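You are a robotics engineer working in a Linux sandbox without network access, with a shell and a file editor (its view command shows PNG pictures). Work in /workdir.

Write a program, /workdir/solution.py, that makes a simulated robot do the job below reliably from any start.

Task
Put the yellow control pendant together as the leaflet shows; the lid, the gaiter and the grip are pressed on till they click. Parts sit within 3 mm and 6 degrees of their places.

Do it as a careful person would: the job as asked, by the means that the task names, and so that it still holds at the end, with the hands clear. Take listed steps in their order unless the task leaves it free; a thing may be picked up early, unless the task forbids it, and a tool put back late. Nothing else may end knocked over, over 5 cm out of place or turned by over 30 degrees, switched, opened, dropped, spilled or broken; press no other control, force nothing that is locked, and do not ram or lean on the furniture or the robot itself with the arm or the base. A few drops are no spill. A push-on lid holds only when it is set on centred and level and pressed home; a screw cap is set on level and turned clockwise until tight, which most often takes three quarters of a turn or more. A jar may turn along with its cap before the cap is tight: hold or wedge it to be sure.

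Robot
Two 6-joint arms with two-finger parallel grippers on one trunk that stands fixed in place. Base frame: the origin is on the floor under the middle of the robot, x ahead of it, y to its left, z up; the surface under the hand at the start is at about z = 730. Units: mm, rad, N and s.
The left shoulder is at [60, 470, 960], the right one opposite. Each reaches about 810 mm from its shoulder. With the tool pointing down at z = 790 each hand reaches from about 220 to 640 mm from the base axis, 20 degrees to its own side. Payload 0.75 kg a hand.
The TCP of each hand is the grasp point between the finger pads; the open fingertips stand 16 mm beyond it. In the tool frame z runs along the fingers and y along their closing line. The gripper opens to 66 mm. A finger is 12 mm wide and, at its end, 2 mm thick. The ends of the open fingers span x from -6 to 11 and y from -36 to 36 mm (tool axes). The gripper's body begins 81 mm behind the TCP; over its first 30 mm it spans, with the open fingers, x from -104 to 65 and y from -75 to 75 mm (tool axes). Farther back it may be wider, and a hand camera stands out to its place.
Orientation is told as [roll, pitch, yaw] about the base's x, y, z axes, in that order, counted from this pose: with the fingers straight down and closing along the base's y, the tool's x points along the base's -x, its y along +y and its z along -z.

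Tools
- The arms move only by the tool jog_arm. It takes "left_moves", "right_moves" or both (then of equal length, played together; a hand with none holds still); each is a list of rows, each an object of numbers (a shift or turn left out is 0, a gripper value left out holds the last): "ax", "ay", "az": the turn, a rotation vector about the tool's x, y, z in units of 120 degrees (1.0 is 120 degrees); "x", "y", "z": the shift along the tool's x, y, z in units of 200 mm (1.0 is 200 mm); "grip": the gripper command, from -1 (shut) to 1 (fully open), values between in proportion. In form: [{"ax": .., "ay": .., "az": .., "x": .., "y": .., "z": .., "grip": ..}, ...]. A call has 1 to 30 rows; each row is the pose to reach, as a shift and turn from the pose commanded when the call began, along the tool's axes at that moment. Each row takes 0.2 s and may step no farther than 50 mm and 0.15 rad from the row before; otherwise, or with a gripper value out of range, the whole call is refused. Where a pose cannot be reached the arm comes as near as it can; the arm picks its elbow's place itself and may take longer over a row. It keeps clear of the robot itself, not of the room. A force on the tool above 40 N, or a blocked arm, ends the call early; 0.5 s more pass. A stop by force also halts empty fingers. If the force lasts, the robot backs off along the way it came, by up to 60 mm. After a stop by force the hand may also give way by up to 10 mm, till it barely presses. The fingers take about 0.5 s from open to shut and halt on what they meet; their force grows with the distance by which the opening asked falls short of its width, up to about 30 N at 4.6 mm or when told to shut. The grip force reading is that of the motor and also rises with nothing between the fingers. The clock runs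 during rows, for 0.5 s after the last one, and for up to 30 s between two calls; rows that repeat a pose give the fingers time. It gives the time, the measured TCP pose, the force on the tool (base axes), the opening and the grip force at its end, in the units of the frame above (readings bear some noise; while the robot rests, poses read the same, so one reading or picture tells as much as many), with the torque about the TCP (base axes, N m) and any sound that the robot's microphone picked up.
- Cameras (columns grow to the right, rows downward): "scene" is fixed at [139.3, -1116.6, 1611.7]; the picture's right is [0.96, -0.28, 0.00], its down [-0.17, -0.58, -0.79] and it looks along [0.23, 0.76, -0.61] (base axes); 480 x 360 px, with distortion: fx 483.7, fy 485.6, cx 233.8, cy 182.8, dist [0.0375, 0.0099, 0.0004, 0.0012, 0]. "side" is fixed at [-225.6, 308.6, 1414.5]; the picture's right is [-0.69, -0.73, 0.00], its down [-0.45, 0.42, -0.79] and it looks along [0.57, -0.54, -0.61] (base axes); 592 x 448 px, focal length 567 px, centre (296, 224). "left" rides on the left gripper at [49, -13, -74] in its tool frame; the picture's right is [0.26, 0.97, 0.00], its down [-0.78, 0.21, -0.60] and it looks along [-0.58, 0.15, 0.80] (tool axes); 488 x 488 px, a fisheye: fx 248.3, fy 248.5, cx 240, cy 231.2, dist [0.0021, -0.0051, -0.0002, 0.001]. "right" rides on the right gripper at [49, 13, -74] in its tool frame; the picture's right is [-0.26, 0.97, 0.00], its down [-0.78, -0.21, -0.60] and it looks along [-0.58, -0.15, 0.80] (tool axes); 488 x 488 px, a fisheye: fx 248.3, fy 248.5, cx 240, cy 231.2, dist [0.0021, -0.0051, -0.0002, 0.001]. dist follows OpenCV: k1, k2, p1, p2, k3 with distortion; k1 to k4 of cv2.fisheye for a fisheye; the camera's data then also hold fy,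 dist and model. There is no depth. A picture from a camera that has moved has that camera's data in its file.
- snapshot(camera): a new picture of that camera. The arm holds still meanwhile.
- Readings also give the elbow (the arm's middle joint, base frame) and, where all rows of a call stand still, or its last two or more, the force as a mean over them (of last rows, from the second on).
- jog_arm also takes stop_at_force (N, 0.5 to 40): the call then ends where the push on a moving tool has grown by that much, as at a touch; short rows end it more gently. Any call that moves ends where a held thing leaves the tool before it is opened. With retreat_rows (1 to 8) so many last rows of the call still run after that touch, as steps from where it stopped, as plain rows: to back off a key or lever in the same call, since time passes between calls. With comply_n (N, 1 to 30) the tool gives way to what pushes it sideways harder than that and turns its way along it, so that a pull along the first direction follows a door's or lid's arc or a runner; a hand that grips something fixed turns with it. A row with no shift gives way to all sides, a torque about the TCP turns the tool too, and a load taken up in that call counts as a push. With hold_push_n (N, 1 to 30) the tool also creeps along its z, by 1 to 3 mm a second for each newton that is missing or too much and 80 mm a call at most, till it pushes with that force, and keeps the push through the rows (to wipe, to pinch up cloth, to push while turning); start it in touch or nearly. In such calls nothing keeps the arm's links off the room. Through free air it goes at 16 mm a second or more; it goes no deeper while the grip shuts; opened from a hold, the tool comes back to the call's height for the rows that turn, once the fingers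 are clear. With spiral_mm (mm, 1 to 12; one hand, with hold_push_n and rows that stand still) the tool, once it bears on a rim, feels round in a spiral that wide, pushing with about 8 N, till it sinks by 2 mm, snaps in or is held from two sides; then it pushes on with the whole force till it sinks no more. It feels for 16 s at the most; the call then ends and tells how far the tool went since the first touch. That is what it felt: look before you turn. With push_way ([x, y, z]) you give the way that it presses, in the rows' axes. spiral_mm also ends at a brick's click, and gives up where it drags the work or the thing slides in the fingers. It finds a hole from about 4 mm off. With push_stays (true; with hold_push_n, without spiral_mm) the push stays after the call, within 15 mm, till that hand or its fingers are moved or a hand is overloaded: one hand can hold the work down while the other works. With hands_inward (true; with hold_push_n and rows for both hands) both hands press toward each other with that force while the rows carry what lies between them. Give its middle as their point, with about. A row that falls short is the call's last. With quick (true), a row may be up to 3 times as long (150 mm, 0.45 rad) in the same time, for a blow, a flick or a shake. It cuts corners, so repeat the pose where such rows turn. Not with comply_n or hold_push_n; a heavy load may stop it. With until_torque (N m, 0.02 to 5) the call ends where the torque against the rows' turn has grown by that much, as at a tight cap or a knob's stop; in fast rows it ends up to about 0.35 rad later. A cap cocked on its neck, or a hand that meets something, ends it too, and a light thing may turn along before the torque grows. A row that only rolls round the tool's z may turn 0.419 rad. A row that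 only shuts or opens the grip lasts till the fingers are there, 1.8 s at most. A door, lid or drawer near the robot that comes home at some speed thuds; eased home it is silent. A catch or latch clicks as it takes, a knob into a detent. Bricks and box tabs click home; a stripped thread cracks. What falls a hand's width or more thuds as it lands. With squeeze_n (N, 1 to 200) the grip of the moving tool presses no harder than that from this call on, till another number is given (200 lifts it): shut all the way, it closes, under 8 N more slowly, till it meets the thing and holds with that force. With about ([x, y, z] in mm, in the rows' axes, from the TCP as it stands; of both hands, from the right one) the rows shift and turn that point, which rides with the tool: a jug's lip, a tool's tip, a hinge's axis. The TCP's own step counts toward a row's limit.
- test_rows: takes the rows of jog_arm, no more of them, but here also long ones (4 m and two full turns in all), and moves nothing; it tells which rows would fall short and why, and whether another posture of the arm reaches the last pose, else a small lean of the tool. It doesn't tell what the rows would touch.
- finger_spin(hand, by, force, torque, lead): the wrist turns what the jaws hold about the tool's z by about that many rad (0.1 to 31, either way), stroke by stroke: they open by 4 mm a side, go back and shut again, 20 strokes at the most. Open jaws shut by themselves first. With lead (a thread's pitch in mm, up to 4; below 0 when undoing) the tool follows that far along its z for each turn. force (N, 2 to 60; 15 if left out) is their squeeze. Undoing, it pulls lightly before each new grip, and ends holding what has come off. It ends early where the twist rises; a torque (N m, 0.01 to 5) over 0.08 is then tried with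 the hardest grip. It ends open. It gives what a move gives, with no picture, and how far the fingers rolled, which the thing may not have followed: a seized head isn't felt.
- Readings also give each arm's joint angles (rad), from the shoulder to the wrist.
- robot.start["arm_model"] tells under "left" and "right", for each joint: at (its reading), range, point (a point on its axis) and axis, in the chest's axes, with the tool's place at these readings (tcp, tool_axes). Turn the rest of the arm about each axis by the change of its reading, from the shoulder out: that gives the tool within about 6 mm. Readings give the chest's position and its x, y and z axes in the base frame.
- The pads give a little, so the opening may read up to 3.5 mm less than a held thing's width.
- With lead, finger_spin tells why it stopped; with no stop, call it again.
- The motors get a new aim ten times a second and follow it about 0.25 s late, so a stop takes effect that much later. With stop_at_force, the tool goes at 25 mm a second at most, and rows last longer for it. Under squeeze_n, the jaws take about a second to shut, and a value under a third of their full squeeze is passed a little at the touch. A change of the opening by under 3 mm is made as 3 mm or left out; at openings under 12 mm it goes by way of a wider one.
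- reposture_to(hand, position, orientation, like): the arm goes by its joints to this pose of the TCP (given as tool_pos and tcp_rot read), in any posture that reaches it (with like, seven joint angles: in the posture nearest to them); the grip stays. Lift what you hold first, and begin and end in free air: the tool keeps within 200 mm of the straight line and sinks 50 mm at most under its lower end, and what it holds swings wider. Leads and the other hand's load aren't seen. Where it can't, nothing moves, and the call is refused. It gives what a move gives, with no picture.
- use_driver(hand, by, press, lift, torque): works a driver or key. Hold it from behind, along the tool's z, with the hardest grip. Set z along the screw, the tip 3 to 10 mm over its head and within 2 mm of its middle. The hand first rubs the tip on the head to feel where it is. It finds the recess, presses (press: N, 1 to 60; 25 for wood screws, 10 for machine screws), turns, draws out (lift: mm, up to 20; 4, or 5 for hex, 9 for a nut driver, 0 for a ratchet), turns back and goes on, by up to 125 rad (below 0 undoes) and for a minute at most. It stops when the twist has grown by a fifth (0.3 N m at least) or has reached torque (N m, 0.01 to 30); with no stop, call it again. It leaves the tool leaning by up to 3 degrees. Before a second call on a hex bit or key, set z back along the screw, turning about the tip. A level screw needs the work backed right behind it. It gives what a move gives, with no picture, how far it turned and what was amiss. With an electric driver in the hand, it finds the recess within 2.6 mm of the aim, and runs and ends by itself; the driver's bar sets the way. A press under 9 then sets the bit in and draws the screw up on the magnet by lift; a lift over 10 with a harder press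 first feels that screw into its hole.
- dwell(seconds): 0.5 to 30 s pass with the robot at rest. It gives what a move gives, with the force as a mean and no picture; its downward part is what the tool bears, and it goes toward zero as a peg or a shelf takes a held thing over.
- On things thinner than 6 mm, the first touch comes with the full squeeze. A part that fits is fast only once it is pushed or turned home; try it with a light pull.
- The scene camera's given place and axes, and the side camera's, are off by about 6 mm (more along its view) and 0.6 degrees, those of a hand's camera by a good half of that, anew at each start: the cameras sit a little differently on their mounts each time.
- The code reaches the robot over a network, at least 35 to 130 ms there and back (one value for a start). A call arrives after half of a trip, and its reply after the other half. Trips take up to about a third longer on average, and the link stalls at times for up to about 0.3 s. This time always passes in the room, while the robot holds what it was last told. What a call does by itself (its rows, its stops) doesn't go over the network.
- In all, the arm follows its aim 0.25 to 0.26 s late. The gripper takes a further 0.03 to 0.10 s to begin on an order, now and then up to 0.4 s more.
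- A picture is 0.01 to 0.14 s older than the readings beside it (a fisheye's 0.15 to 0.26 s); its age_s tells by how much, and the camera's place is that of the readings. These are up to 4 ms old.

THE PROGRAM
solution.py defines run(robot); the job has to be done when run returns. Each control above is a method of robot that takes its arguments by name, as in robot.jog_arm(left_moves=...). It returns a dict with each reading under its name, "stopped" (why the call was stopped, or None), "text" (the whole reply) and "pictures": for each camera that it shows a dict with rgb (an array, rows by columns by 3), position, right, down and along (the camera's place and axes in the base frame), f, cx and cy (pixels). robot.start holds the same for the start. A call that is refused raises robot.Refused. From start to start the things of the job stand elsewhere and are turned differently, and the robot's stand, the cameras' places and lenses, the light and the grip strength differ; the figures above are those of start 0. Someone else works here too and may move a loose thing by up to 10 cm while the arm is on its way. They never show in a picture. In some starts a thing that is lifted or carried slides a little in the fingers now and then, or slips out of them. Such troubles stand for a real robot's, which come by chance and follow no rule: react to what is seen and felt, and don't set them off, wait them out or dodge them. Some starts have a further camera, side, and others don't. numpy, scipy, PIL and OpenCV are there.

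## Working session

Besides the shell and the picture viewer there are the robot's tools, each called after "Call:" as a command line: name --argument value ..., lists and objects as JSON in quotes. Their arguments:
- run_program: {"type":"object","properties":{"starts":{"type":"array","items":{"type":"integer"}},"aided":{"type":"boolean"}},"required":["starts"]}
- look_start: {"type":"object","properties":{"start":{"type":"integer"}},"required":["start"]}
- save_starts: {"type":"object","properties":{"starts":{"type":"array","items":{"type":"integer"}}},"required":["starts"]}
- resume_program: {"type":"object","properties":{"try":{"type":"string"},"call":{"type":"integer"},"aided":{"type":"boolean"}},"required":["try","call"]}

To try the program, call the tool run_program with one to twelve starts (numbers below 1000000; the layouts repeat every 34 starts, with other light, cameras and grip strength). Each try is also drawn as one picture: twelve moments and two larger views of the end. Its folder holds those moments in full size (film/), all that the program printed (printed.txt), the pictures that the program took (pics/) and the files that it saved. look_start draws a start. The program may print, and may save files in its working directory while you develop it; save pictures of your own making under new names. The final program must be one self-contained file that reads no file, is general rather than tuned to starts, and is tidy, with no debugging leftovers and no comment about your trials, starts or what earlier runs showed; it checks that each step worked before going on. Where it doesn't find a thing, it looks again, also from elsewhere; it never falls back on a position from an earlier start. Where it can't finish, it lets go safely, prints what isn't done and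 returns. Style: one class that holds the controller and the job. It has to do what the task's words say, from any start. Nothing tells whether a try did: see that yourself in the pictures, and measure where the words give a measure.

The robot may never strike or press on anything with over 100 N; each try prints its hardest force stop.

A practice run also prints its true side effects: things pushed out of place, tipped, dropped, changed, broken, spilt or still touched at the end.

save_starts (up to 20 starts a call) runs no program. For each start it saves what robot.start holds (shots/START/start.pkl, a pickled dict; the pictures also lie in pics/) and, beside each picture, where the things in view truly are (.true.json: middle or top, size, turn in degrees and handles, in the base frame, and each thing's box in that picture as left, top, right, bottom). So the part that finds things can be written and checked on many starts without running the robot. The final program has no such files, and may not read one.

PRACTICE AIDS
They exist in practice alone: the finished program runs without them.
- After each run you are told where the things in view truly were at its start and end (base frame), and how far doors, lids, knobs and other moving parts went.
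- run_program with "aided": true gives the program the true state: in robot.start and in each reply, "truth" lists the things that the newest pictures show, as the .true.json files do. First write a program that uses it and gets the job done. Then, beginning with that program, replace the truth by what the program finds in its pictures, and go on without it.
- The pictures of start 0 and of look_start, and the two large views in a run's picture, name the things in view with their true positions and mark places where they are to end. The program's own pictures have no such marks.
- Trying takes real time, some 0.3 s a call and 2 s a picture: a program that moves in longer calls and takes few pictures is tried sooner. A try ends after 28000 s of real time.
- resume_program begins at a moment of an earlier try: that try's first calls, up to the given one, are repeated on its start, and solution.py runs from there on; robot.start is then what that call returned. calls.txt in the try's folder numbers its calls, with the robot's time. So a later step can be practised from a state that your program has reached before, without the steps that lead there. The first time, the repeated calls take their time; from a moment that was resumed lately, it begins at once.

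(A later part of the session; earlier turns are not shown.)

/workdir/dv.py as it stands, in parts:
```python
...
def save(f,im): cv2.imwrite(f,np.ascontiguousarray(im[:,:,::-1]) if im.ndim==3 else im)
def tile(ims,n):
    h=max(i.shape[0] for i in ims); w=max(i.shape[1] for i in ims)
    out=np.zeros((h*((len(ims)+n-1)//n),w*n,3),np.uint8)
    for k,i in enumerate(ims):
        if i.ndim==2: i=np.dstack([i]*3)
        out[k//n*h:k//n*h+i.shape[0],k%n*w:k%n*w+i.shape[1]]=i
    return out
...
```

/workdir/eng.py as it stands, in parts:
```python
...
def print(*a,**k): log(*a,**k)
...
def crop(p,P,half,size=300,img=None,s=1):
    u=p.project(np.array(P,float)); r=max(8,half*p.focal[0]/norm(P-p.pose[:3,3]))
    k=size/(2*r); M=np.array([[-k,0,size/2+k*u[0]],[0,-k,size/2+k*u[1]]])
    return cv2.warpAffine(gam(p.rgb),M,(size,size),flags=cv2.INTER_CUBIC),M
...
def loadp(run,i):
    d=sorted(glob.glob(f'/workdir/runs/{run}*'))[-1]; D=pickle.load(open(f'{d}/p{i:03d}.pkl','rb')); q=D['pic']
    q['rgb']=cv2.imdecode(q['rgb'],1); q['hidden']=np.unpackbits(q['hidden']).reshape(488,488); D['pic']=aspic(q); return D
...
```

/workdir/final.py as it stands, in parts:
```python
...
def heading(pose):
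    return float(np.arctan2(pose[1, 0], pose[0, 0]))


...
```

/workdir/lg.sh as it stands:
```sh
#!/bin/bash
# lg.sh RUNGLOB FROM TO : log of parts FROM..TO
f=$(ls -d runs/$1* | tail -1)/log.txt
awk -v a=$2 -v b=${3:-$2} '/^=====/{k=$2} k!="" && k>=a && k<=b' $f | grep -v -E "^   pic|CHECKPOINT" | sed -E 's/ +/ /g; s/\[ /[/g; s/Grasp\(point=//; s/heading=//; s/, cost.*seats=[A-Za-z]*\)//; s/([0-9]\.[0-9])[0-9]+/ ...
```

```bash
cd /workdir && ./lg.sh 047_start223 7 | cut -c1-170 | head -120
```

```text
===== 7 lid cpu 87
[759.7] travel right [260.8 -84.9 933.6] 1 30.0
[771.2] PLAN lid left 2.2 (-60, 0, 6.3) 54 9.9 (array([272.0, -59.9]), 0)
[771.2] travel right [330. -330. 950.] 1 30.0
[774.1] travel left [259.8 232.1 786.6] 1 30.0
[778.5] locate lid 0.8 0.8 [2.5 0.5 2.3 -0.0 -2.8 -1.6]
[786.6] at grasp [0.0 0.5 0.0] [-0.9 1. 1. ]
[788.0] closed 53.3 32.1 [0.4 0.3 -0.3] [-1.4 0.9 2.5]
[789.3] load 0.8 True [-0.1 -0.3 0.3 0.8 -3.5 -1.4] 53.3
[789.3] travel left [272.3 4.2 776.5] 1 25.7
[791.9] load 0.8 True [0.0 -0.0 -0.0 1.0 1.4 0.3] 53.3
[796.5] aside [-0.7 -1.9 2.4] [-2. 4.4 6.2]
[799.2] PLAN lid right 0.5 (0, 0, 6.3) 54 1.2e-06 None
[799.2] travel left [330. 300. 950.] 1 30.0
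[806.5] travel right [271.7 -60. 786. ] 1 30.0
 MOVED pendant lid [274.0, -61.0, 761.0] -90.0 0 -> [275.0, -61.0, 738.0] -89.0 0
[811.5] locate lid 0.8 0.8 [0.0 3.6 0.4 0.2 -6.1 4.2]
[824.4] at grasp [-0.4 -0.2 -0.4] [-0.6 -1.8 0. ]
[825.8] closed 53.3 31.8 [-0.0 -0.3 -0.8] [-0.9 -1.9 1.3]
[827.1] load 0.8 True [-0.0 0.0 1.2 0.9 -10.0 -8.1] 53.3
[827.1] travel right [350.6 -143.1 863.0] 2 30.0
[833.8] load 0.8 True [-0.1 -0.0 -0. -0.5 -0.3 0.0] 53.3
[833.8] locate case 0.8 0.8 [-0.7 0.1 1.1 1.9 1.2 -2.7]
[843.5] load 0.8 True [-0.1 -0.0 -0.0 0.1 -0.3 0.0] 53.3
[843.5] locate case 0.4 0.4 [0.7 0.0 -0.4 0.4 -2.1 0.0]
[851.5] lined up [0.1 0.2 14.1] [-0.6 -1.8 -1.9]
[852.5] down 9 [0.2 0.3 8.4] [0.3 -0.5 0.6] 53.3
[853.4] step 1.1 [0.1 0.4 6.2] [-0.4 0.2 0.1] 53.3 [1.6 -1.8 0.9]
[854.4] step 1.1 [0.1 0.4 5.8] [-0.3 0.6 2.2] 53.3 [1.7 -1.8 0.9]
[855.4] step 1.1 [0.2 0.1 5.1] [-1.7 -0.9 1.8] 53.3 [1.7 -1.7 1.0]
[856.3] step 1.1 [-0.0 0.3 4.2] [-0.3 -1.4 2.4] 53.3 [1.8 -1.7 1.1]
[857.3] step 1.1 [0.1 0.3 3.5] [-0.7 -1.2 4.3] 53.3 [1.8 -1.7 1.2]
[860.0] press 12 [0.0 -0.2 -0.9 ] [-1.9 -0.1 1.2 ] [2.2 1.4 15.1] 53.3
[861.6] press 20 [0.1 -0.3 -0.8] [-2.0 1.9 1.2] [3.2 1.3 21.3] 53.3
[863.1] press 26 [0.1 -0.4 -0.8] [-2.0 1.8 1.2] [3.3 1.6 27.4] 53.3
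[864.7] press 31 [0.1 -0.4 -0.9] [-2.0 1.8 1.2] [5. 2.7 31.9] 53.3
[866.3] press 36 [0.2 -0.5 -0.9] [-1.8 1.8 3.2] [2.8 0.8 35.6] 53.3
 STOP 475 stopped in row 3 (right hand): the force on the tool passed its limit at 42 N (the readings are from after the stop); the commanded pose is 
[867.3] press 50 [-0.1 -0.1 -0.8] [-3.9 1.8 1.3] [-1.1 0.1 0. ] 53.3
[867.3] load 0.8 True [0.4 0.0 0.1 -0.4 -0.5 1.8] 53.3
[867.3] end [-0.0 0.6 2.5]
[874.2] load 0.8 True [-0.3 0.0 -0.0 0.6 -0.9 -0.4] 53.3
[874.2] locate case 0.3 0.3 [0.0 -0.0 -0.1 0.3 -1.2 -1.2]
[889.3] lined up [-0.6 0.4 12.8] [-0.4 2.1 2.5]
[890.3] down 9 [-0.1 0.8 8.7] [0.2 0.9 0.1] 53.3
[891.2] step 0 [-0.2 0.7 8.5] [0.7 -0.3 -0.3] 53.3 [1.4 2.5 -2.0]
[892.2] step 0 [-0.3 0.6 8.2] [0.5 0.7 -0.4] 53.3 [1.4 2.5 -1.9]
[893.2] step 0 [-0.5 0.3 8.0] [0.6 0.2 0.6] 53.3 [2.3 0.7 -1.8]
[894.1] step 0 [0.2 -2.1 7.7] [-0.4 -0.3 -0.1] 53.3 [15.8 5.3 -2.0]
[895.1] step 0 [-0.1 -1.9 7. ] [-1.8 -2.1 0.7] 53.3 [14.1 4.4 -0.9 ]
[896.0] step 0 [-0.2 0.2 6.9] [-1.1 -2.1 -0.3] 53.3 [4.4 3.7 2.1]
[897.0] step 1.1 [-0.1 0.3 6.5] [-0.7 -0.8 0.4] 53.3 [4.4 3.7 2.1]
[898.0] step 1.1 [0.0 0.4 6.0] [-0.2 -1.8 1.3] 53.3 [4.4 3.7 2.2 ]
[898.9] step 1.1 [0.0 0.4 5.8] [-1.1 -2.4 0.7] 53.3 [4.4 3.7 2.2]
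[899.9] step 1.1 [-0.1 0.3 5.1 ] [-1.4 -2. 1.3] 53.3 [4.5 3.8 2.3]
[900.9] step 1.1 [-0.1 0.2 4.7 ] [-1.3 -2.5 2.4] 53.3 [4.5 3.8 2.4]
[901.8] step 1.1 [-0.0 0.2 3.7 ] [-2.1 -3. 4.9] 53.3 [4.5 3.9 2.5]
[904.5] press 12 [0.2 0.0 -1.4 ] [-0.0 -0.0 0.1] [0. -1. 17.5] 53.3
[906.1] press 20 [0.2 -0. -1.4] [-1.0 2.9 0.2] [1.5 0.8 23.5] 53.3
[907.7] press 26 [0.2 -0.1 -1.4] [-1.1 2.9 0.3] [1.4 0.5 28. ] 53.3
[909.2] press 31 [0.2 -0.2 -1.5] [-1.1 2.8 0.3] [0.9 0.4 30.1] 53.3
[910.8] press 36 [0.2 -0.1 -1.6] [-1. 4.8 2.3] [1.6 0.3 36.8] 53.3
 STOP 507 stopped in row 4 (right hand): the force on the tool passed its limit at 46 N (the readings are from after the stop); the commanded pose is 
[912.1] press 50 [-0.1 0.0 -1.2] [-0.9 4.8 2.3] [-1. -0.1 4.6] 53.3
[912.1] load 0.8 True [0.2 0. 0.1 -0.2 2.8 3.4] 53.3
[912.1] end [-0.3 0.6 2.6]
[919.1] load 0.8 True [-0.2 0. -0.0 -0.2 -0.2 -0.1] 53.3
[919.1] locate case 0.3 0.3 [-0.4 0.2 0.0 0.3 -1.8 -0.1 ]
[919.1] lined up [-0.4 -0.0 13.6 ] [5.1 2.7 -1.3]
[920.9] down 9 [-0.5 -0.0 8.7] [0.2 0. -0.5] 53.3
[921.9] step 1.1 [-0.2 0.1 7.4] [0.4 0. -0.9] 53.3 [0.4 6.0 2.0]
[922.8] step 1.1 [-0.3 0.1 6.0] [-0.4 0.1 -0.5] 53.3 [0.5 6.1 1.2]
[923.8] step 1.1 [-0.1 0.1 5.6] [0. -0.1 1.7] 53.3 [-0.2 10.2 2.3]
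[924.8] step 1.1 [-0.3 0.1 4.8 ] [0.5 0.6 0.8] 53.3 [1.0 9.8 1.4 ]
[926.0] step 1.1 [0.0 0.2 3.2 ] [0.1 -0.6 0.5] 53.3 [1.1 9.8 1.5]
[927.0] step 1.1 [0.0 0.2 2.8 ] [0.6 -0.7 2.7] 53.3 [1.1 9.9 1.6 ]
[927.9] step 1.1 [0.0 0.2 2.7 ] [0.8 -0.8 4.3] 53.3 [1.1 9.9 1.6]
[930.7] press 12 [-0.0 0.0 -0.2] [0.9 1.9 0.0] [1.9 1.4 13.9] 53.3
[932.2] press 20 [0.0 -0.0 -0.4] [0.9 1.9 0.1] [2.1 0.7 23. ] 53.3
[933.8] press 26 [0.0 -0.1 -0.5] [0.9 1.9 0.1] [2.9 1.1 27.5] 53.3
[935.4] press 31 [0.0 -0.1 -0.6] [0.9 1.9 0.1] [3.6 1.6 32.7] 53.3
[936.9] press 36 [0.0 -0.1 -0.6] [0.9 1.9 0.1] [2.7 1.2 37. ] 53.3
 STOP 528 stopped in row 4 (right hand): the force on the tool passed its limit at 44 N (the readings are from after the stop); the commanded pose is 
[938.1] press 50 [-0.2 0.1 -0.2] [0.8 2.0 -1.9 ] [0.5 -0.1 6.4] 53.3
[938.1] load 0.7 True [0.4 -0. 0.0 0.1 1.7 0.7] 53.3
[938.1] end [-0.4 0.7 2.5]
[938.1] TROUBLE the lid does not go into its seat TRUE [0. 0. 1.3] yaw 0 tilt 0 at [413.0, -110.0, 780.0]
[938.1] travel right [283.5 -82.2 774.5 ] 5 30.0
[947.5] load 0.7 True [-0.2 0.0 -0.0 0.2 -3.2 -0.3] 53.3
[954.5] aside [1.7 0.7 2.0] [-1.7 -3.2 5.1]
[957.0] travel right [274.1 -107.7 933.6] 1 30.0
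 MOVED pendant lid [288.0, -79.0, 768.0] -75.0 1 -> [286.0, -82.0, 738.0] -75.0 0
[961.6] suspect lid 0.9 0.9 err [-0. -2. -0.] yaw 0 tilt 0/0
[961.6] travel right [320.9 -120.9 803. ] 1 30.0
[967.2] travel right [259.3 -51.4 808.8 ] 1 30.0
[973.1] travel right [285.5 -115.1 813.4] 1 30.0
[977.2] examine lid 0.8 err [-1. -1. 2.] yaw 0 tilt 0/0
[977.2] PLAN lid right 0.5 (0, 0, 6.3) 54 0.2 None
[977.2] travel right [286.0 -84.5 788.0] 1 30.0
[991.6] locate lid 0.8 0.8 [0.9 -0.0 -0.7 0.5 -7.0 -5.1]
[999.8] at grasp [-0.8 0.1 -0.6] [-1.2 -2.5 1.4]
[1001.1] closed 53.3 31.7 [-0.1 1.1 -0.8] [-0.7 -1.8 1.1]
[1002.5] load 0.8 True [-1.1 -0.0 0.8 -0.7 -8.6 -1.9] 53.3
[1002.5] travel right [348.8 -140.4 864.2] 2 30.0
[1010.6] load 0.8 True [-0.1 -0.0 0.0 2.0 0.9 -0.2] 53.3
[1010.6] locate case 0.8 0.8 [-0.1 -0.5 0.1 1.6 -3.1 4.9]
[1022.6] load 0.7 True [-0.1 0.0 -0. 0.9 0.1 -0.3] 53.3
[1022.6] locate case 0.3 0.3 [-0.1 0.3 0.1 0.4 3.0 4.8]
[1022.6] lined up [0.3 -0.0 14.0] [-4.1 3.2 -7.6]
[1024.4] down 9 [0.3 0.1 8.2] [0.1 -0.1 -0.1] 53.3
[1025.3] step 1.1 [0.0 -0.2 6.7] [-0.6 0.6 0.7] 53.3 [-2.6 1.4 5.5]
[1026.3] step 1.1 [0.1 0.1 6.2] [0.4 0.4 0.5] 53.3 [-3.5 3.2 4.6]
[1027.2] step 1.1 [-0.4 0.1 5.4] [-0.2 -0.8 3.7] 53.3 [-0.9 2.5 0.7]
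[1028.2] step 0.7 [-0.4 0.1 5.3] [-1.5 -1.4 3. ] 53.3 [-0.9 2.5 0.7]
[1029.2] step 1.1 [-0.3 0.1 5.1] [-0.5 -1.4 4.3] 53.3 [-0.9 2.5 0.7]
[1029.2] load 0.8 True [-0.1 0.0 0.0 0.5 -0.4 -0.1] 53.3
[1029.2] glance 0.5 [0.3 -0.4 1.0 3.9 3.2 -7.1]
[1035.6] wiggle 1 [-1.0 -0.4 1.4] [-1.8 -1.6 1.5] 53.3
[1036.6] step 1.1 [-0.9 -0.4 1.5] [-1.6 -2.1 2.1] 53.3 [-7.3 0.6 -1.8]
[1037.5] step 1.1 [-0.6 -0.0 1.4] [-0.9 -1.1 5.9] 53.3 [-10.1 1.6 -3.8]
```

```bash
cd /workdir && ./lg.sh 047_start223 7 | cut -c1-170 | sed -n '121,150p'; echo; ./lg.sh 047_start223 6 | tail -25
```

```text
[1040.3] press 12 [-0.0 -0.0 -0.3 ] [1. 0.0 0.0] [-0.5 -0.8 16.1] 53.3
 SOUND 579 heard: snap
[1041.9] press 20 [-0.0 -0.5 -1.1 ] [1.0 0.1 0.2] [3.7 3.6 22.9] 53.3
 SOUND 580 heard: pop
[1043.2] eased [-0.1 -0.3 -0.7] [-0.8 -0.2 6.4]
[1043.2] load 0.8 True [-0.0 -0.0 0.1 -1.1 9.9 -1.9] 53.3
[1043.2] end [-0.7 -0.3 0.6]
 SOUND 582 heard: snap
[1048.3] locate case 0.6 0.6 [0.5 1.0 -1.0 -2.4 -0.7 -0.9]
[1048.3] SEAT lid 1 0.8 0.8 [-0.0 -0.0 0.4 -8.6 1.3 5.2] 0.9 TRUE [-0. 0. 0.3] yaw 0 tilt 0 at [413.0, -110.0, 779.0]

 WIDTH 397 right 51.1 -> 53.3 10.1 t 728.7
[728.7] down 12 [0.7 -1.3 13.0] [0.1 0.2 1. ] 53.3
[728.7] load 0.9 True [1.7 -0.3 -1.3 2.5 -1.6 -0.0] 53.3
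[728.7] locate case 0.6 0.6 [0.3 -0.3 0.5 -2.0 1.9 1.6]
[730.8] down 6 [0.1 0.0 5.3] [0.2 -1. 1.9] 53.3
[731.8] step 1.1 [-0.3 1.0 4.7] [0.3 -2.1 0.3] 53.3 [-0.3 1.5 2.1]
[732.8] step 0 [-0.4 0.9 4.5] [0.2 -0.8 0.9] 53.3 [0.4 -0.1 0.1]
[733.7] step 0 [-0.3 0.8 4.2] [2. 0.8 1.3] 53.3 [-0.4 1.6 0.2]
[734.7] step 0 [-0.4 -0.0 3.9 ] [0.4 -1.2 -0.2] 53.3 [4.0 1.7 0.2]
[735.7] step 1.1 [-0.2 -0.5 3.3] [0. -0.4 1.9] 53.3 [6.3 4. 0.2]
[736.7] step 1.1 [-0.1 -0.5 2.8] [0.6 -0.8 2.3] 53.3 [6.3 4.0 0.3]
[737.6] step 1.1 [-0.0 -0.5 2.3] [0.1 -1.3 1.6] 53.3 [8.1 4.9 0.3]
[738.6] step 1.1 [0.0 -0.5 2.2] [0.1 -1.4 1. ] 53.3 [9.0 3.1 0.2]
[739.6] step 1.1 [-0.2 -0.7 0.9] [-0.5 -1.2 3.4] 53.3 [9.1 3.2 0.5]
[740.5] step 0.7 [-0.2 -0.7 0.9] [-0.7 -2.2 5.1] 53.3 [9.1 3.2 0.5]
[740.5] load 0.9 True [-0.3 -0.3 -0.3 4.4 -15.5 2.2] 53.3
[740.5] end [0.2 -0.9 0.5]
[745.6] locate case 0.6 0.6 [-0.1 0.2 0.4 2.4 -0.0 -2.2]
[745.6] SEAT gasket 1 0.9 0.9 [-0.5 0.2 -0.5 5.4 -7.7 3.8] 0.9 TRUE [-0.9 0.5 0.4] yaw 0 tilt 0 at [413.0, -111.0, 776.0]
[745.6] travel right [437.0 -155.0 848. ] 1 25.8
[752.2] locate case 0.7 0.7 [0.1 -0.0 0.5 -1.8 0.1 -0.2]
[752.2] SEAT gasket 2 0.9 0.9 [-0.4 0.2 -0.3 7.8 -4.2 2.4] 0.7 TRUE [-0.9 0.5 0.4] yaw 0 tilt 0 at [413.0, -111.0, 776.0]
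[752.2] travel right [394.1 -72.5 854.3] 3 28.7
[759.7] locate case 0.7 0.7 [-0.3 -0.4 -1.2 -2.0 -0.9 3.4]
[759.7] SEAT gasket 3 0.9 0.9 [-0.3 0.1 0.1 5.2 -0.7 1.6] 0.6 TRUE [-0.9 0.5 0.4] yaw 0 tilt 0 at [413.0, -111.0, 776.0]
```

```bash
cd /workdir && for r in runs/04[037]_start*/; do echo -n "$(basename $r): "; awk '/^=====/{k=$2} k==7' $r/log.txt | grep -E "press|SOUND|wiggle" | sed -E 's/ +/ /g' | awk '/wiggle/{w++} /press/{p=$3; l=$0} /SOUND/{s=1} END{print "wig",w+0,"last",p,"snd",s}' ; awk '/^=====/{k=$2} k==7' $r/log.txt | grep -B1 "press 12" | grep -v press | sed -E 's/ +/ /g' | cut -c1-90; done
```

```text
040_start154: wig 0 last 20 snd 1
[884.3] step 1.1 [0.16 0.85 2.77] [-1.5 -0.1 4.4] 53.2 [ 7.93 10.09 2.06]
040_start158: wig 0 last 20 snd 1
[846.8] step 1.1 [-0.15 -0.03 1.06] [-0.7 -0.5 4.2] 53.6 [ 1.75 -4.74 1.6 ]
040_start159: wig 0 last 12 snd 1
 SOUND 437 heard: snap
040_start160: wig 0 last  snd 
040_start161: wig 1 last 20 snd 1
[756.0] step 1.1 [ 0.55 -1.13 0.74] [ 0.5 -1.1 3.3] 53.5 [ 8.41 -1.42 6.86]
040_start183: wig 0 last 12 snd 1
 SOUND 483 heard: snap
043_start205: wig 0 last 31 snd 1
[888.9] step 1.1 [-0.05 0.88 3.25] [-0.2 -0.6 3.7] 53.5 [-5.82 -1.5 -1.99]
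043_start210: wig 0 last 26 snd 1
[731.6] step 1.1 [-0.02 -0.51 2.23] [-1.2 -0.8 3.4] 53.4 [ 0.1 3.26 -1.74]
043_start212: wig 0 last 20 snd 1
[752.5] step 1.1 [-0.15 1.22 2.94] [-1.7 -0.7 5.2] 53.4 [ 9.12 8.62 -0.88]
043_start213: wig 0 last 20 snd 1
[951.6] step 1.1 [-0.21 0.73 3.08] [ 0. -0.7 5. ] 53.5 [-9.57 1.34 -1.22]
043_start214: wig 0 last 20 snd 1
[858.8] step 1.1 [-0.69 1.35 0.42] [-0.1 -1.1 4.4] 53.5 [-3.74 3.82 -3.54]
043_start215: wig 0 last 12 snd 1
 SOUND 519 heard: snap
047_start204: wig 1 last 26 snd 1
 WIDTH 451 right 53.2 -> 53.6 30.5 t 803.3
047_start206: wig 1 last 12 snd 1
 SOUND 476 heard: snap
047_start216: wig 0 last 20 snd 1
[866.8] step 1.1 [0.22 1.33 2.71] [-3.1 -0.8 5.1] 53.2 [-5.95 1.5 -3.25]
047_start218: wig 1 last 20 snd 1
[836.2] step 1.1 [-0.11 0.66 2.87] [-1. 1.9 4.3] 53.0 [21.22 16.76 -8.08]
047_start219: wig 0 last 26 snd 1
[823.0] step 1.1 [-0.16 1.02 2.3 ] [ 0.9 -0.7 4.1] 53.4 [-5.46 5.28 -0.65]
047_start220: wig 0 last 26 snd 1
[842.5] step 1.1 [0.1 0.49 2.82] [-0.7 -2.7 3.3] 53.6 [5.53 4.22 0.43]
047_start221: wig 5 last 26 snd 
[1123.5] wiggle 5 [-0.91 -1.17 4.59] [ 2.3 1.2 28.2] 49.7
--
[1229.1] lined up [-1.35 -2. 2.84] [ 0.36 5.26 -19.67]
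047_start223: wig 1 last 20 snd 1
[857.3] step 1.1 [0.17 0.37 3.56] [-0.7 -1.2 4.3] 53.3 [ 1.83 -1.71 1.26]
--
[901.8] step 1.1 [-0.05 0.29 3.7 ] [-2.1 -3. 4.9] 53.3 [4.58 3.91 2.53]
--
[927.9] step 1.1 [0.08 0.23 2.7 ] [ 0.8 -0.8 4.3] 53.3 [1.16 9.91 1.61]
--
[1037.5] step 1.1 [-0.65 -0.02 1.48] [-0.9 -1.1 5.9] 53.3 [-10.12 1.6 -3.81]
047_start224: wig 0 last 20 snd 1
[851.7] step 1.1 [0.29 0.27 2.38] [-1.7 -1.4 4. ] 53.5 [2.48 0.89 1.84]
047_start225: wig 0 last  snd 
047_start228: wig 0 last 12 snd 1
 SOUND 482 heard: snap
047_start237: wig 0 last 12 snd 1
 SOUND 426 heard: snap
```

```bash
cd /workdir && cat runs/0[234]*/log.txt | grep SOUND | sed -E 's/.*SOUND [0-9]+ //' | sort | uniq -c | sort -rn; grep -l "heard: pop" runs/*/log.txt; for f in $(grep -l "pop" runs/*/log.txt); do echo $f; grep -B4 -A6 "pop" $f | sed -E 's/ +/ /g' | cut -c1-130; done | head -80
```

```text
    136 heard: snap
      8 heard: thud
      2 heard: pop
runs/043_start213/log.txt
runs/047_start223/log.txt
runs/043_start213/log.txt
[951.6] step 1.1 [-0.21 0.73 3.08] [ 0. -0.7 5. ] 53.5 [-9.57 1.34 -1.22]
[954.4] press 12 [-0.01 -0.01 -0.4 ] [-2.05 -0.01 -0.04] [-0.8 -1.6 14.4] 53.5
 SOUND 529 heard: snap
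[956.0] press 20 [ 0.42 -0.22 -1.48] [-0.64 4.06 -2.87] [ 1.7 0.4 21.5] 53.2
 SOUND 530 heard: pop
[957.4] eased [ 0.41 -0.22 -0.99] [-2.3 -1.5 8.5]
 pic 105 call 531
[957.4] load 0.791 True [ 0.17 -0.05 0.04 -1.94 -9.71 -0.6 ] 53.2
[957.4] end [0.25 0.44 2.02]
 SOUND 532 heard: snap
 pic 106 call 535
runs/047_start223/log.txt
[1037.5] step 1.1 [-0.65 -0.02 1.48] [-0.9 -1.1 5.9] 53.3 [-10.12 1.6 -3.81]
[1040.3] press 12 [-0.09 -0.01 -0.3 ] [1. 0.04 0.08] [-0.5 -0.8 16.1] 53.3
 SOUND 579 heard: snap
[1041.9] press 20 [-0.08 -0.52 -1.1 ] [1.07 0.12 0.25] [ 3.7 3.6 22.9] 53.3
 SOUND 580 heard: pop
[1043.2] eased [-0.19 -0.31 -0.79] [-0.8 -0.2 6.4]
 pic 120 call 581
[1043.2] load 0.843 True [-0.09 -0.04 0.1 -1.12 9.95 -1.94] 53.3
[1043.2] end [-0.76 -0.39 0.69]
 SOUND 582 heard: snap
 pic 121 call 585
```

```bash
cd /workdir && ./lg.sh 047_start221 7 | cut -c1-190 | sed -n '14,62p'; grep -n "SLIP" runs/047_start221/log.txt; grep -h "STOP" runs/047_start221/log.txt | head -3
```

```text
 WIDTH 533 right 53.3 -> 0.0 23.5 t 1000.2
[1000.2] SLIP lid [545.2 -110.3 803.1]
[1000.2] TROUBLE the lid slipped out of the fingers TRUE [3. 1. 13.2] yaw 0 tilt 1 at [545.0, -110.0, 792.0]
[1000.2] travel right [532.6 -175.3 831.3 ] 3 30.0
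[1005.3] SHORT [2.9 -10. 8.4 0.0 0.0 0.0] [0.3 0.6 1.5 1.0 0.7 0.0]
 MOVED pendant lid [545.0, -110.0, 792.0] -90.0 1 -> [542.0, -186.0, 791.0] -27.0 6
 MOVED joystick board [544.0, -108.0, 795.0] -90.0 0 -> [544.0, -186.0, 815.0] -27.0 0
 MOVED rubber keypad [544.0, -83.0, 774.0] 89.0 0 -> [521.0, -175.0, 794.0] 153.0 0
[1006.3] travel right [514.7 -75.8 854.9] 3 29.5
[1013.2] travel right [513.3 -142.3 883.2] 1 28.1
[1017.1] examine lid 0.4 err [-20. 15. -3.] yaw 0 tilt 6/6
[1017.1] PLAN lid right 1.2 (30, 0, 6.3) 54 5.3 None
[1017.1] travel right [551.0 -186.1 842.6] 1 30.0
[1028.7] locate lid 0.5 0.5 [1.5 1.0 1.1 -0.9 -3.3 -9.2]
[1042.4] at grasp [0.0 0.8 -0.8] [0.6 1.5 1. ]
[1043.8] closed 53.3 32.9 [-0.0 1.0 -1.7] [0.2 -0.3 4.3]
[1045.2] load 0.5 True [-0.9 -0.1 0.0 1.2 -6.4 6.1] 53.3
[1045.2] travel right [476. -138.9 864.0] 2 30.0
[1049.2] load 0.4 False [-0.0 -0.1 -0.2 0.8 -5.5 2.3] 53.3
[1049.2] locate case 0.4 0.4 [-3.2 -0.1 0.7 -0.3 -1.6 1.8]
 MOVED joystick board [543.0, -186.0, 815.0] -26.0 0 -> [544.0, -189.0, 815.0] -16.0 0
 MOVED rubber keypad [520.0, -175.0, 794.0] 154.0 0 -> [520.0, -182.0, 793.0] 164.0 1
[1071.4] load 0.4 True [2.1 -0.1 -4.1 -0.9 -206.4 6.1] 53.3
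[1071.4] locate case 0.3 0.3 [0.7 0.9 -1.3 0.2 -1.9 -6.6 ]
 WIDTH 567 right 53.3 -> 53.6 32.4 t 1077.6
 WIDTH 568 right 53.6 -> 53.3 32.7 t 1080.0
 WIDTH 569 right 53.3 -> 52.9 32.7 t 1082.3
[1087.1] lined up [-0.1 2.0 12.8] [3.7 -6.4 -0.7]
[1088.1] down 9 [0.2 2.6 12.7] [-4.6 -2.9 33.2] 52.9
 MOVED rubber keypad [520.0, -182.0, 793.0] 164.0 1 -> [519.0, -185.0, 793.0] 165.0 1
[1088.1] load 0.2 False [2.4 -0.1 2.0 1.4 -214.0 10.5 ] 52.9
[1088.1] glance 0.2 [-1.9 -0.3 0. 1.4 -1.1 5.9]
[1095.2] wiggle 1 [0.7 3.1 12.2] [-0.9 -0.4 35. ] 52.9
[1095.2] load 0.2 False [2.4 -0.2 2.5 3.0 -210.0 15.3] 52.9
[1095.2] glance 0.3 [-2.3 -0.3 -0.1 0.8 -2.1 4.3]
[1102.4] wiggle 2 [0.7 3.2 11.6] [-1.6 0.8 31.6] 52.9
[1102.4] load 0.2 False [2.6 -0.3 3.3 4.9 -202.4 17.9] 52.9
[1102.4] glance 0.3 [-2.5 -0.3 -0.1 0.2 -1.8 4.9]
 WIDTH 578 right 52.9 -> 50.0 32.5 t 1109.5
[1109.5] wiggle 3 [-0.5 0.3 5.1] [2.6 4.3 24.1] 50.0
[1109.5] load 0.2 False None 50.0
[1109.5] glance 0.1 [-2.5 -0.3 -0.2 -1.2 -0.3 7.5]
[1116.5] wiggle 4 [-0.6 -0.2 4.6] [1.1 3.1 27.4] 49.7
[1116.5] load 0.2 False None 49.7
[1116.5] glance 0.2 [-1.8 -0.3 -0.0 -0.4 -0.2 8.0]
[1123.5] wiggle 5 [-0.9 -1.1 4.5] [2.3 1.2 28.2] 49.7
[1126.3] press 12 [-0.0 -0.1 0.1] [-0.9 1. -0.0] [0.8 2.6 38.3] 49.7
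 STOP 585 stopped in row 4 (right hand): the force on the tool passed its limit at 42 N (the readings are from after the stop); the commanded pose is 
[1127.5] press 20 [-0.2 0.3 0.1] [1.2 2. 1.8] [-0.9 -0.7 5.1] 49.7
419:[704.8] SLIP gasket [473.41 -88.57 878.82]
589:[1000.2] SLIP lid [ 545.21 -110.34  803.17]
   STOP 387 stopped in row 26 (right hand): the held thing left the tool; the commanded pose is now the measured one
   STOP 533 stopped in row 9 (right hand): the held thing left the tool; the commanded pose is now the measured one
   STOP 585 stopped in row 4 (right hand): the force on the tool passed its limit at 42 N (the readings are from after the stop); the commanded pose is now the measured one
```

```bash
cd /workdir && grep -h -B2 -A6 "SLIP" runs/04[037]*/log.txt runs/03[89]*/log.txt | grep -E "SLIP|SHORT|STOP|WIDTH" | sed -E 's/ +/ /g' | cut -c1-220 | head -60
```

```text
 STOP 280 stopped in row 10 (right hand): the held thing left the tool; the commanded pose is now the measured one
 WIDTH 280 right 21.0 -> 0.0 24.9 t 501.5
[501.5] SLIP joystick board [ 523.77 -141.6 824.87]
 STOP 379 stopped in row 5 (right hand): the held thing left the tool; the commanded pose is now the measured one
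 WIDTH 379 right 25.3 -> 31.7 0.7 t 669.2
[669.2] SLIP gasket [343.81 51.26 857.01]
 STOP 55 stopped in row 5 (right hand): the held thing left the tool; the commanded pose is now the measured one
 WIDTH 55 right 13.4 -> 0.0 0.1 t 116.2
[116.2] SLIP slot grommet [ 321.5 -178.7 838.77]
 WIDTH 460 right 12.3 -> 0.0 0.0 t 886.6
[886.6] SLIP gaiter [ 525.52 -223.06 910.36]
 WIDTH 387 right 25.2 -> 0.0 3.3 t 704.8
[704.8] SLIP gasket [473.41 -88.57 878.82]
 STOP 533 stopped in row 9 (right hand): the held thing left the tool; the commanded pose is now the measured one
 WIDTH 533 right 53.3 -> 0.0 23.5 t 1000.2
[1000.2] SLIP lid [ 545.21 -110.34 803.17]
[1005.3] SHORT [ 2.93 -10. 8.41 0.02 0.01 0.01] [0.35 0.66 1.57 1.04 0.72 0.02]
 STOP 168 stopped in row 7 (right hand): the held thing left the tool; the commanded pose is now the measured one
 WIDTH 168 right 14.5 -> 0.0 11.5 t 293.6
[293.6] SLIP damper ring [513.32 -52.93 797.6 ]
[302.4] SHORT [-3.12 -8. 9.37 0.02 0.01 0.02] [0.49 1.05 0.65 0.47 1.44 0.87]
 STOP 440 stopped in row 5 (right hand): the held thing left the tool; the commanded pose is now the measured one
 WIDTH 440 right 25.4 -> 14.0 0.0 t 811.1
[811.1] SLIP gasket [ 418.83 -166.36 830.27]
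 WIDTH 441 right 14.0 -> 0.0 5.8 t 816.9
 STOP 504 stopped in row 5 (right hand): the held thing left the tool; the commanded pose is now the measured one
 WIDTH 504 right 50.2 -> 31.1 0.0 t 881.8
[881.8] SLIP collar [ 305.51 -183.84 876.87]
 WIDTH 505 right 31.1 -> 0.0 5.2 t 886.5
 STOP 523 stopped in row 4 (right hand): the held thing left the tool; the commanded pose is now the measured one
 WIDTH 523 right 50.0 -> 35.2 0.1 t 926.7
[926.7] SLIP collar [ 306.77 -182.27 843.02]
 WIDTH 524 right 35.2 -> 0.0 4.4 t 931.7
 STOP 458 stopped in row 4 (right hand): the held thing left the tool; the commanded pose is now the measured one
 WIDTH 458 right 53.4 -> 10.9 0.0 t 822.0
[822.0] SLIP lid [329.77 89.65 785.39]
 STOP 650 stopped in row 5 (right hand): the held thing left the tool; the commanded pose is now the measured one
 WIDTH 650 right 53.4 -> 0.0 25.8 t 1225.2
[1225.2] SLIP lid [353.04 49.51 863.74]
```

```bash
cd /workdir && cat droptest.py pv.py; grep -n -A22 "SLIP" runs/047_start225/log.txt | sed -E 's/ +/ /g' | cut -c1-170
```

```text
from eng import *
import eng
def drop_run(robot,order,over_case=0.3):
    def run(J):
        J.get_ready(); rng=np.random.default_rng(int(abs(J.case.pose[0,3]*1000))%9999)
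        checkpoint(J,'ready')
        for i in order:
            th=J.parts[i]; print('=====',i,th.kind.name,'cpu %.0f'%time.process_time())
            try:
                for arm in J.arms:
                    if arm.load: J.put_down(arm)
                plan=J.reach_for(th); J.take(th,plan); arm=plan.arm
                if arm is J.right and rng.random()<over_case: P=apply(J.case.pose,[rng.uniform(-80,80),rng.uniform(-12,12),rng.uniform(65,110)]); tilt=0.15
                else:
                    sp=list(islice(J.free_spots(th,J.scene(),25),25)); P=sp[rng.integers(len(sp))][:3,3]+[0,0,rng.uniform(40,70)]; tilt=0.75
                for _ in range(200):
                    Rr=turn(about_z(rng.uniform(0,6.3))[:,0]*tilt*rng.uniform(.85,1.2))@about_z(rng.uniform(0,6.3))
                    tool=frame(P,Rr)@inverse(arm.load.pose)
                    if arm.spare(tool)>10 and arm.room(arm.solve(tool))>.05 and J.room_at(arm,tool,J.scene())>12 and apply(tool,HAND_POINTS)[:,2].min()>750 and tool[2,2]<-.5: break
                else: tool=shifted(arm.pose,30*UP)
                J.travel(arm,tool); arm.load=None; J.grip(arm,OPEN); J.grip(arm,OPEN); th.lose(arm.pose); J.note('DROPPED',P)
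                for k in range(5):
                    try:
                        for arm in J.arms:
                            if arm.load: J.put_down(arm)
                        if th.pose is None: J.recover(th)
                        J.note('STATE',th.kind.name,np.degrees(lean(th.pose)),th.pose[:3,3],J.versus(th,th.pose))
                        if lean(th.pose)<0.1 and th.pose[2,3]<733: J.note('RESULT ok',th.kind.name,k); break
                        plan=J.reach_for(th)
                        if plan.spot is None:
                            for sp in islice(J.free_spots(th,J.scene(th),15),60):
                                w=J.ways(plan.arm,th.kind.turns,sp,[plan.hold],J.scene(th))
                                if w: plan.spot=sp; plan.last_turn=w[plan.hold][1]; break
                        J.take(th,plan); J.set_aside(plan.arm,plan.spot@plan.last_turn)
                    except Trouble as t:
                        J.note('TROUBLE',t,J.versus(th))
                        if 'found' in str(t) or 'reach' in str(t): break
            except Trouble as t: J.note('TROUBLE (setup)',t)
        J.withdraw()
    PendantJob.run=run
    dev_run(robot)
# pv.py RUN size ids... : raw pictures (turned upright)
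from eng import *
import sys
size=int(sys.argv[2]); ims=[]
for a in sys.argv[3:]:
    run,i=a.split(':') if ':' in a else (sys.argv[1],a)
    D=loadp(run,int(i)); im=cv2.resize(gam(D['pic'].rgb)[::-1,::-1][50:,25:463],(size,size),interpolation=cv2.INTER_AREA); cv2.putText(im,a,(4,16),0,.5,(255,255,0),1); ims.append(im)
dv.save('v/a.png',dv.tile(ims,min(len(ims),max(1,1400//size))))
196:[293.6] SLIP damper ring [513.32 -52.93 797.6 ]
197-[293.6] TROUBLE the damper ring slipped out of the fingers TRUE [ 3. -1. 43.1] yaw 4 tilt 0 at [519.0, -51.0, 795.0]
198-[293.6] travel right [ 537.8 -113.16 840.09] 1 30.0
199-[302.4] SHORT [-3.12 -8. 9.37 0.02 0.01 0.02] [0.49 1.05 0.65 0.47 1.44 0.87]
200- MOVED damper ring [519.0, -51.0, 795.0] 124.0 0 -> [511.0, -51.0, 753.0] 117.0 90
201- pic 38 call 172
202-[303.4] travel right [491.21 -26.93 821.81] 1 30.0
203- pic 39 call 174
204-[309.3] travel right [516. -80.57 826.45] 1 30.0
205- pic 40 call 176
206-[313.1] examine damper ring 0.658 err [ 0. -5. 1.] yaw -1 tilt 86/90
207-[313.1] TROUBLE the fallen damper ring is out of reach TRUE [ 3. -9. 1.1] yaw -3 tilt 90 at [511.0, -51.0, 753.0]
208-[313.1] travel right [ 537.8 -113.16 840.09] 1 30.0
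209- pic 41 call 178
210-[346.9] travel right [491.21 -26.93 821.81] 1 30.0
211- pic 42 call 180
212-[352.8] travel right [516. -80.57 826.45] 1 30.0
213- pic 43 call 182
214-[356.7] examine damper ring 0.699 err [ 1. -5. 1.] yaw 1 tilt 92/90
215-[356.7] TROUBLE the fallen damper ring is out of reach TRUE [ 3. -9. 1.1] yaw -3 tilt 90 at [511.0, -51.0, 753.0]
216-[356.7] travel right [ 537.8 -113.16 840.09] 1 30.0
217- pic 44 call 184
218-[390.5] travel right [491.21 -26.93 821.81] 1 30.0
```

```bash
cd /workdir && cat > t44.py <<'E'
from eng import *
ims=[]
for i in (38,39,40):
    D=loadp('047_start225',i); p=D['pic']; C=[T for n,T in D['things'] if n=='case'][0]
    im,M=crop(p,[511,-51,753],45,400); ims.append(im)
    print(C[:3,3],np.degrees(heading(C)),[ (t['name'],t['centre'],t['yaw']) for t in D['truth'] if t['name'] in('pendant case',)])
dv.save('v/a.png',dv.tile(ims,3))
E
python t44.py
```

```text
[ 521.11 -114.52  730.76] -89.66507523134626 [('pendant case', [520.0, -110.0, 754.0], -90.0)]
[ 521.11 -114.52  730.76] -89.66507523134626 [('pendant case', [520.0, -110.0, 754.0], -90.0)]
[ 521.11 -114.52  730.76] -89.66507523134626 [('pendant case', [520.0, -110.0, 754.0], -90.0)]
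```

View /workdir/v/a.png

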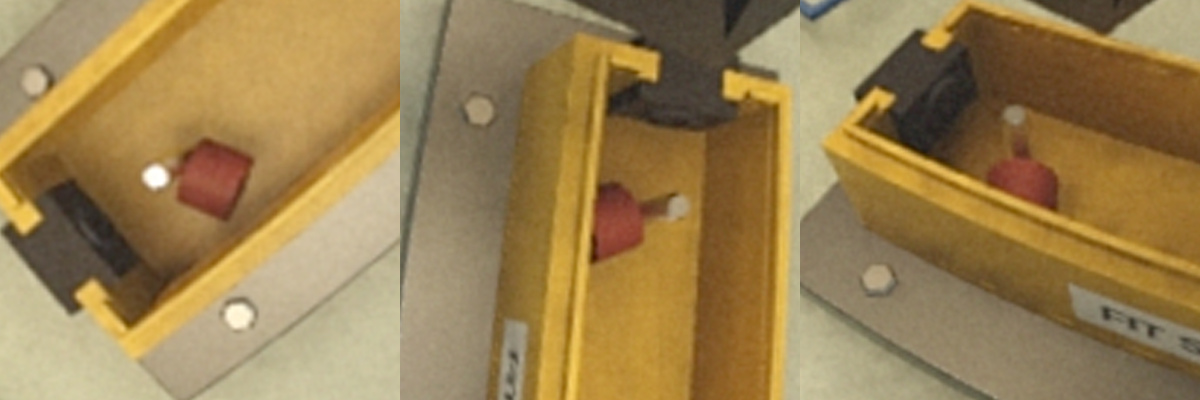

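```bash
cd /workdir && sed -n 1,140p src/a_geom.py; cat t20.py | head -40
```

```text
from dataclasses import dataclass
from functools import cached_property, lru_cache
from itertools import islice, product

import cv2
import numpy as np
from scipy import ndimage
from scipy.optimize import least_squares
from scipy.spatial import ConvexHull, Delaunay
from scipy.spatial.transform import Rotation

# ---------------------------------------------------------------- geometry

UP = np.array([0.0, 0.0, 1.0])
TOOL_DOWN = np.diag([-1.0, 1.0, -1.0])


def unit(v):
    v = np.asarray(v, float)
    return v / (np.linalg.norm(v, axis=-1, keepdims=True) + 1e-12)


def norm(v):
    return float(np.linalg.norm(v))


def turn(vector):
    """Rotation matrix of a rotation vector."""
    return cv2.Rodrigues(np.asarray(vector, float).reshape(3))[0]


def turn_vector(matrix):
    """Rotation vector of a rotation matrix."""
    spin = np.array([matrix[2, 1] - matrix[1, 2], matrix[0, 2] - matrix[2, 0], matrix[1, 0] - matrix[0, 1]]) / 2
    cosine = (np.trace(matrix[:3, :3]) - 1) / 2
    if cosine < -0.9:
        return Rotation.from_matrix(matrix[:3, :3]).as_rotvec()
    return spin * np.arctan2(norm(spin) + 1e-12, cosine) / (norm(spin) + 1e-12)


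def about_y(angle):
    c, s = np.cos(angle), np.sin(angle)
    return np.array([[c, 0, s], [0, 1, 0], [-s, 0, c]])


def about_z(angle):
    c, s = np.cos(angle), np.sin(angle)
    return np.array([[c, -s, 0], [s, c, 0], [0, 0, 1]])


def frame(place=(0, 0, 0), axes=None, yaw=None):
    """A pose as a 4 x 4 matrix."""
    pose = np.eye(4)
    pose[:3, 3] = place
    if axes is not None:
        pose[:3, :3] = axes
    if yaw is not None:
        pose[:3, :3] = turn(UP * yaw) @ pose[:3, :3]
    return pose


def inverse(pose):
    return frame(-pose[:3, :3].T @ pose[:3, 3], pose[:3, :3].T)


def apply(pose, points):
    return np.asarray(points, float) @ pose[:3, :3].T + pose[:3, 3]


def step(change):
    """The pose of a shift and a turn, given as six numbers."""
    return frame(change[:3], turn(change[3:]))


def gap(start, end):
    """The shift and turn from one pose to another, in the first one's axes."""
    between = inverse(start) @ end
    return np.r_[between[:3, 3], turn_vector(between)]


def stages(start, end, shift, angle):
    """Poses on the straight way from one to another, no farther apart than a shift and an angle."""
    change = gap(start, end)
    count = int(max(norm(change[:3]) / shift, norm(change[3:]) / angle)) + 1
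    return [start @ step(change * k / count) for k in range(1, count + 1)]


def shifted(pose, by):
    return frame(by) @ pose


def heading(pose):
    return float(np.arctan2(pose[1, 0], pose[0, 0]))


def bearing(start, end):
    return float(np.arctan2(end[1] - start[1], end[0] - start[0]))


def lean(pose):
    return float(np.arccos(np.clip(pose[2, 2], -1, 1)))


def differ(first, second, shift, angle):
    """Whether two poses are farther apart than a shift or an angle."""
    change = gap(first, second)
    return norm(change[:3]) > shift or norm(change[3:]) > angle


def best_of(pairs):
    """The pair whose first value is the highest."""
    return max(pairs, key=lambda pair: pair[0], default=(0.0, None))


def surety(information, least_spread):
    """The matrix that scales a fit's errors to unit size; it is never surer than the least spread."""
    return np.linalg.inv(np.linalg.cholesky(np.linalg.inv(information) + np.diag(np.square(least_spread))))


def information_in(pose, spread, pivot):
    """The information matrix of a pose that may shift and turn so much about a point and along the axes of its parent."""
    rates = np.kron(np.eye(2), pose[:3, :3])
    rates[:3, 3:] = np.cross(pose[:3, :3].T, pivot - pose[:3, 3]).T
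    return rates.T @ np.diag(np.asarray(spread, float) ** -2) @ rates


def grid(low, high, pitch):
    return np.stack(np.meshgrid(np.arange(low[0], high[0], pitch), np.arange(low[1], high[1], pitch)), -1)


def lifted(spots, height):
    return np.concatenate([spots, np.full(spots.shape[:-1] + (1,), height)], -1)


# ---------------------------------------------------------------- shapes


def tube_span(origin, rays, x, y, radius, slope=0.0):
    """Where rays enter and leave an upright cone whose radius is radius + slope * z."""
    ox, oy, r = origin[0] - x, origin[1] - y, radius + slope * origin[2]
# righting planner check offline
from t9 import *
rng=np.random.default_rng(1)
for s in map(int,sys.argv[1:]):
    J=job(s); out=[]
    for i in (0,2,4,5,8,10):
        p=J.parts[i]; old=p.pose; o=p.kind.name[-5:]
        fall=p.kind.falls[rng.integers(len(p.kind.falls))]
        pos=old[:3,3]*[1,1,0]+[0,0,730] if i!=4 else list(islice(J.free_spots(p,J.scene(p),40),1))[0][:3,3]
        p.pose=frame(pos,yaw=rng.uniform(0,6.3))@p.kind.laid(fall.tipped()); t0=time.time()
        try:
            for k in range(3):
                pl=J.plan(p); tl=p.pose@pl.first_turn@pl.hold.pose; p.pose=pl.spot@pl.last_turn
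                o+=' %s%.1f %d/%d>%d'%(pl.arm.side[0],pl.cost,np.degrees(lean(tl@frame(axes=TOOL_DOWN))),np.degrees(lean(p.pose@pl.hold.pose@frame(axes=TOOL_DOWN))),np.degrees(lean(p.pose)))
                if lean(p.pose)<.9: break
        except Trouble as e: o+=' XXX'
        out.append(o+' %.0fs'%(time.time()-t0)); p.pose=old
    print(s,' | '.join(out),flush=True)
```

```bash
cd /workdir && sed -n 140,311p src/a_geom.py | grep -n -A22 -E "^def (clearance|skin)"; cat t9.py
```

```text
157:def skin(solids, spacing):
158-    """Points on the edges of some solids."""
159-    edges = [points for solid in solids for points, _ in solid.edges(solid.middle, spacing)]
160-    return np.vstack(edges + [solid.corners for solid in solids if isinstance(solid, Hull)])
161-
162-
163:def clearance(points, scene, enough=30.0):
164-    """The least distance from points to a list of (solids, pose)."""
165-    least = enough
166-    for solids, pose in scene:
167-        local = apply(inverse(pose), points)
168-        low, high = np.min([s.low for s in solids], 0), np.max([s.high for s in solids], 0)
169-        local = local[np.all((local > low - least) & (local < high + least), 1)]
170-        if len(local):
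171-            least = min(least, *(solid.distance(local).min() for solid in solids))
172-    return least
from eng import *
import time,sys
T=pickle.load(open('truth_all.pkl','rb'))
class R: pass
def job(s):
    r=R(); r.start=pickle.load(open(f'shots/{s}/start.pkl','rb')); J=PendantJob(r); fill(J,T[s]); J.note=lambda *a:None
    feet = np.vstack([apply(pose, skin(solids, 50)) for solids, pose in J.scene()]); feet = feet[feet[:, 2] < TABLE_HEIGHT + 14, :2]
    J.table = np.percentile(feet,(0,100),0); return J
if __name__=='__main__':
  for s in (map(int,sys.argv[1:]) if sys.argv[1:] else range(34)):
    J=job(s); out=[]; t0=time.time()
    for p in J.parts:
        o=p.kind.name[-4:]
        try:
            for k in range(3):
                pl=J.plan(p); o+=' %s%s%.1f/%d'%(pl.arm.side[0],'w%d,%d:'%(pl.hold.grasp.width,pl.hold.grasp.point[0]) if p.kind is GASKET or not pl.hold.grasp.seats else '',pl.cost,round(np.degrees(lean(pl.hold.pose@frame(axes=TOOL_DOWN)))))
                if not k: c0=pl.cost
                if pl.spot is None: break
                p.pose=pl.spot; o+='>(%d,%d,%d)'%(*pl.spot[:2,3],np.degrees(heading(pl.spot)))
            if k>1 or pl.cost>1.5 or k and c0>2.5: out.append(o)
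        except Trouble as e: out.append(o+' XXX '+str(e)[:10])
        p.pose=p.goal
    print(s,'%.0fs'%(time.time()-t0),' | '.join(out),flush=True)
```

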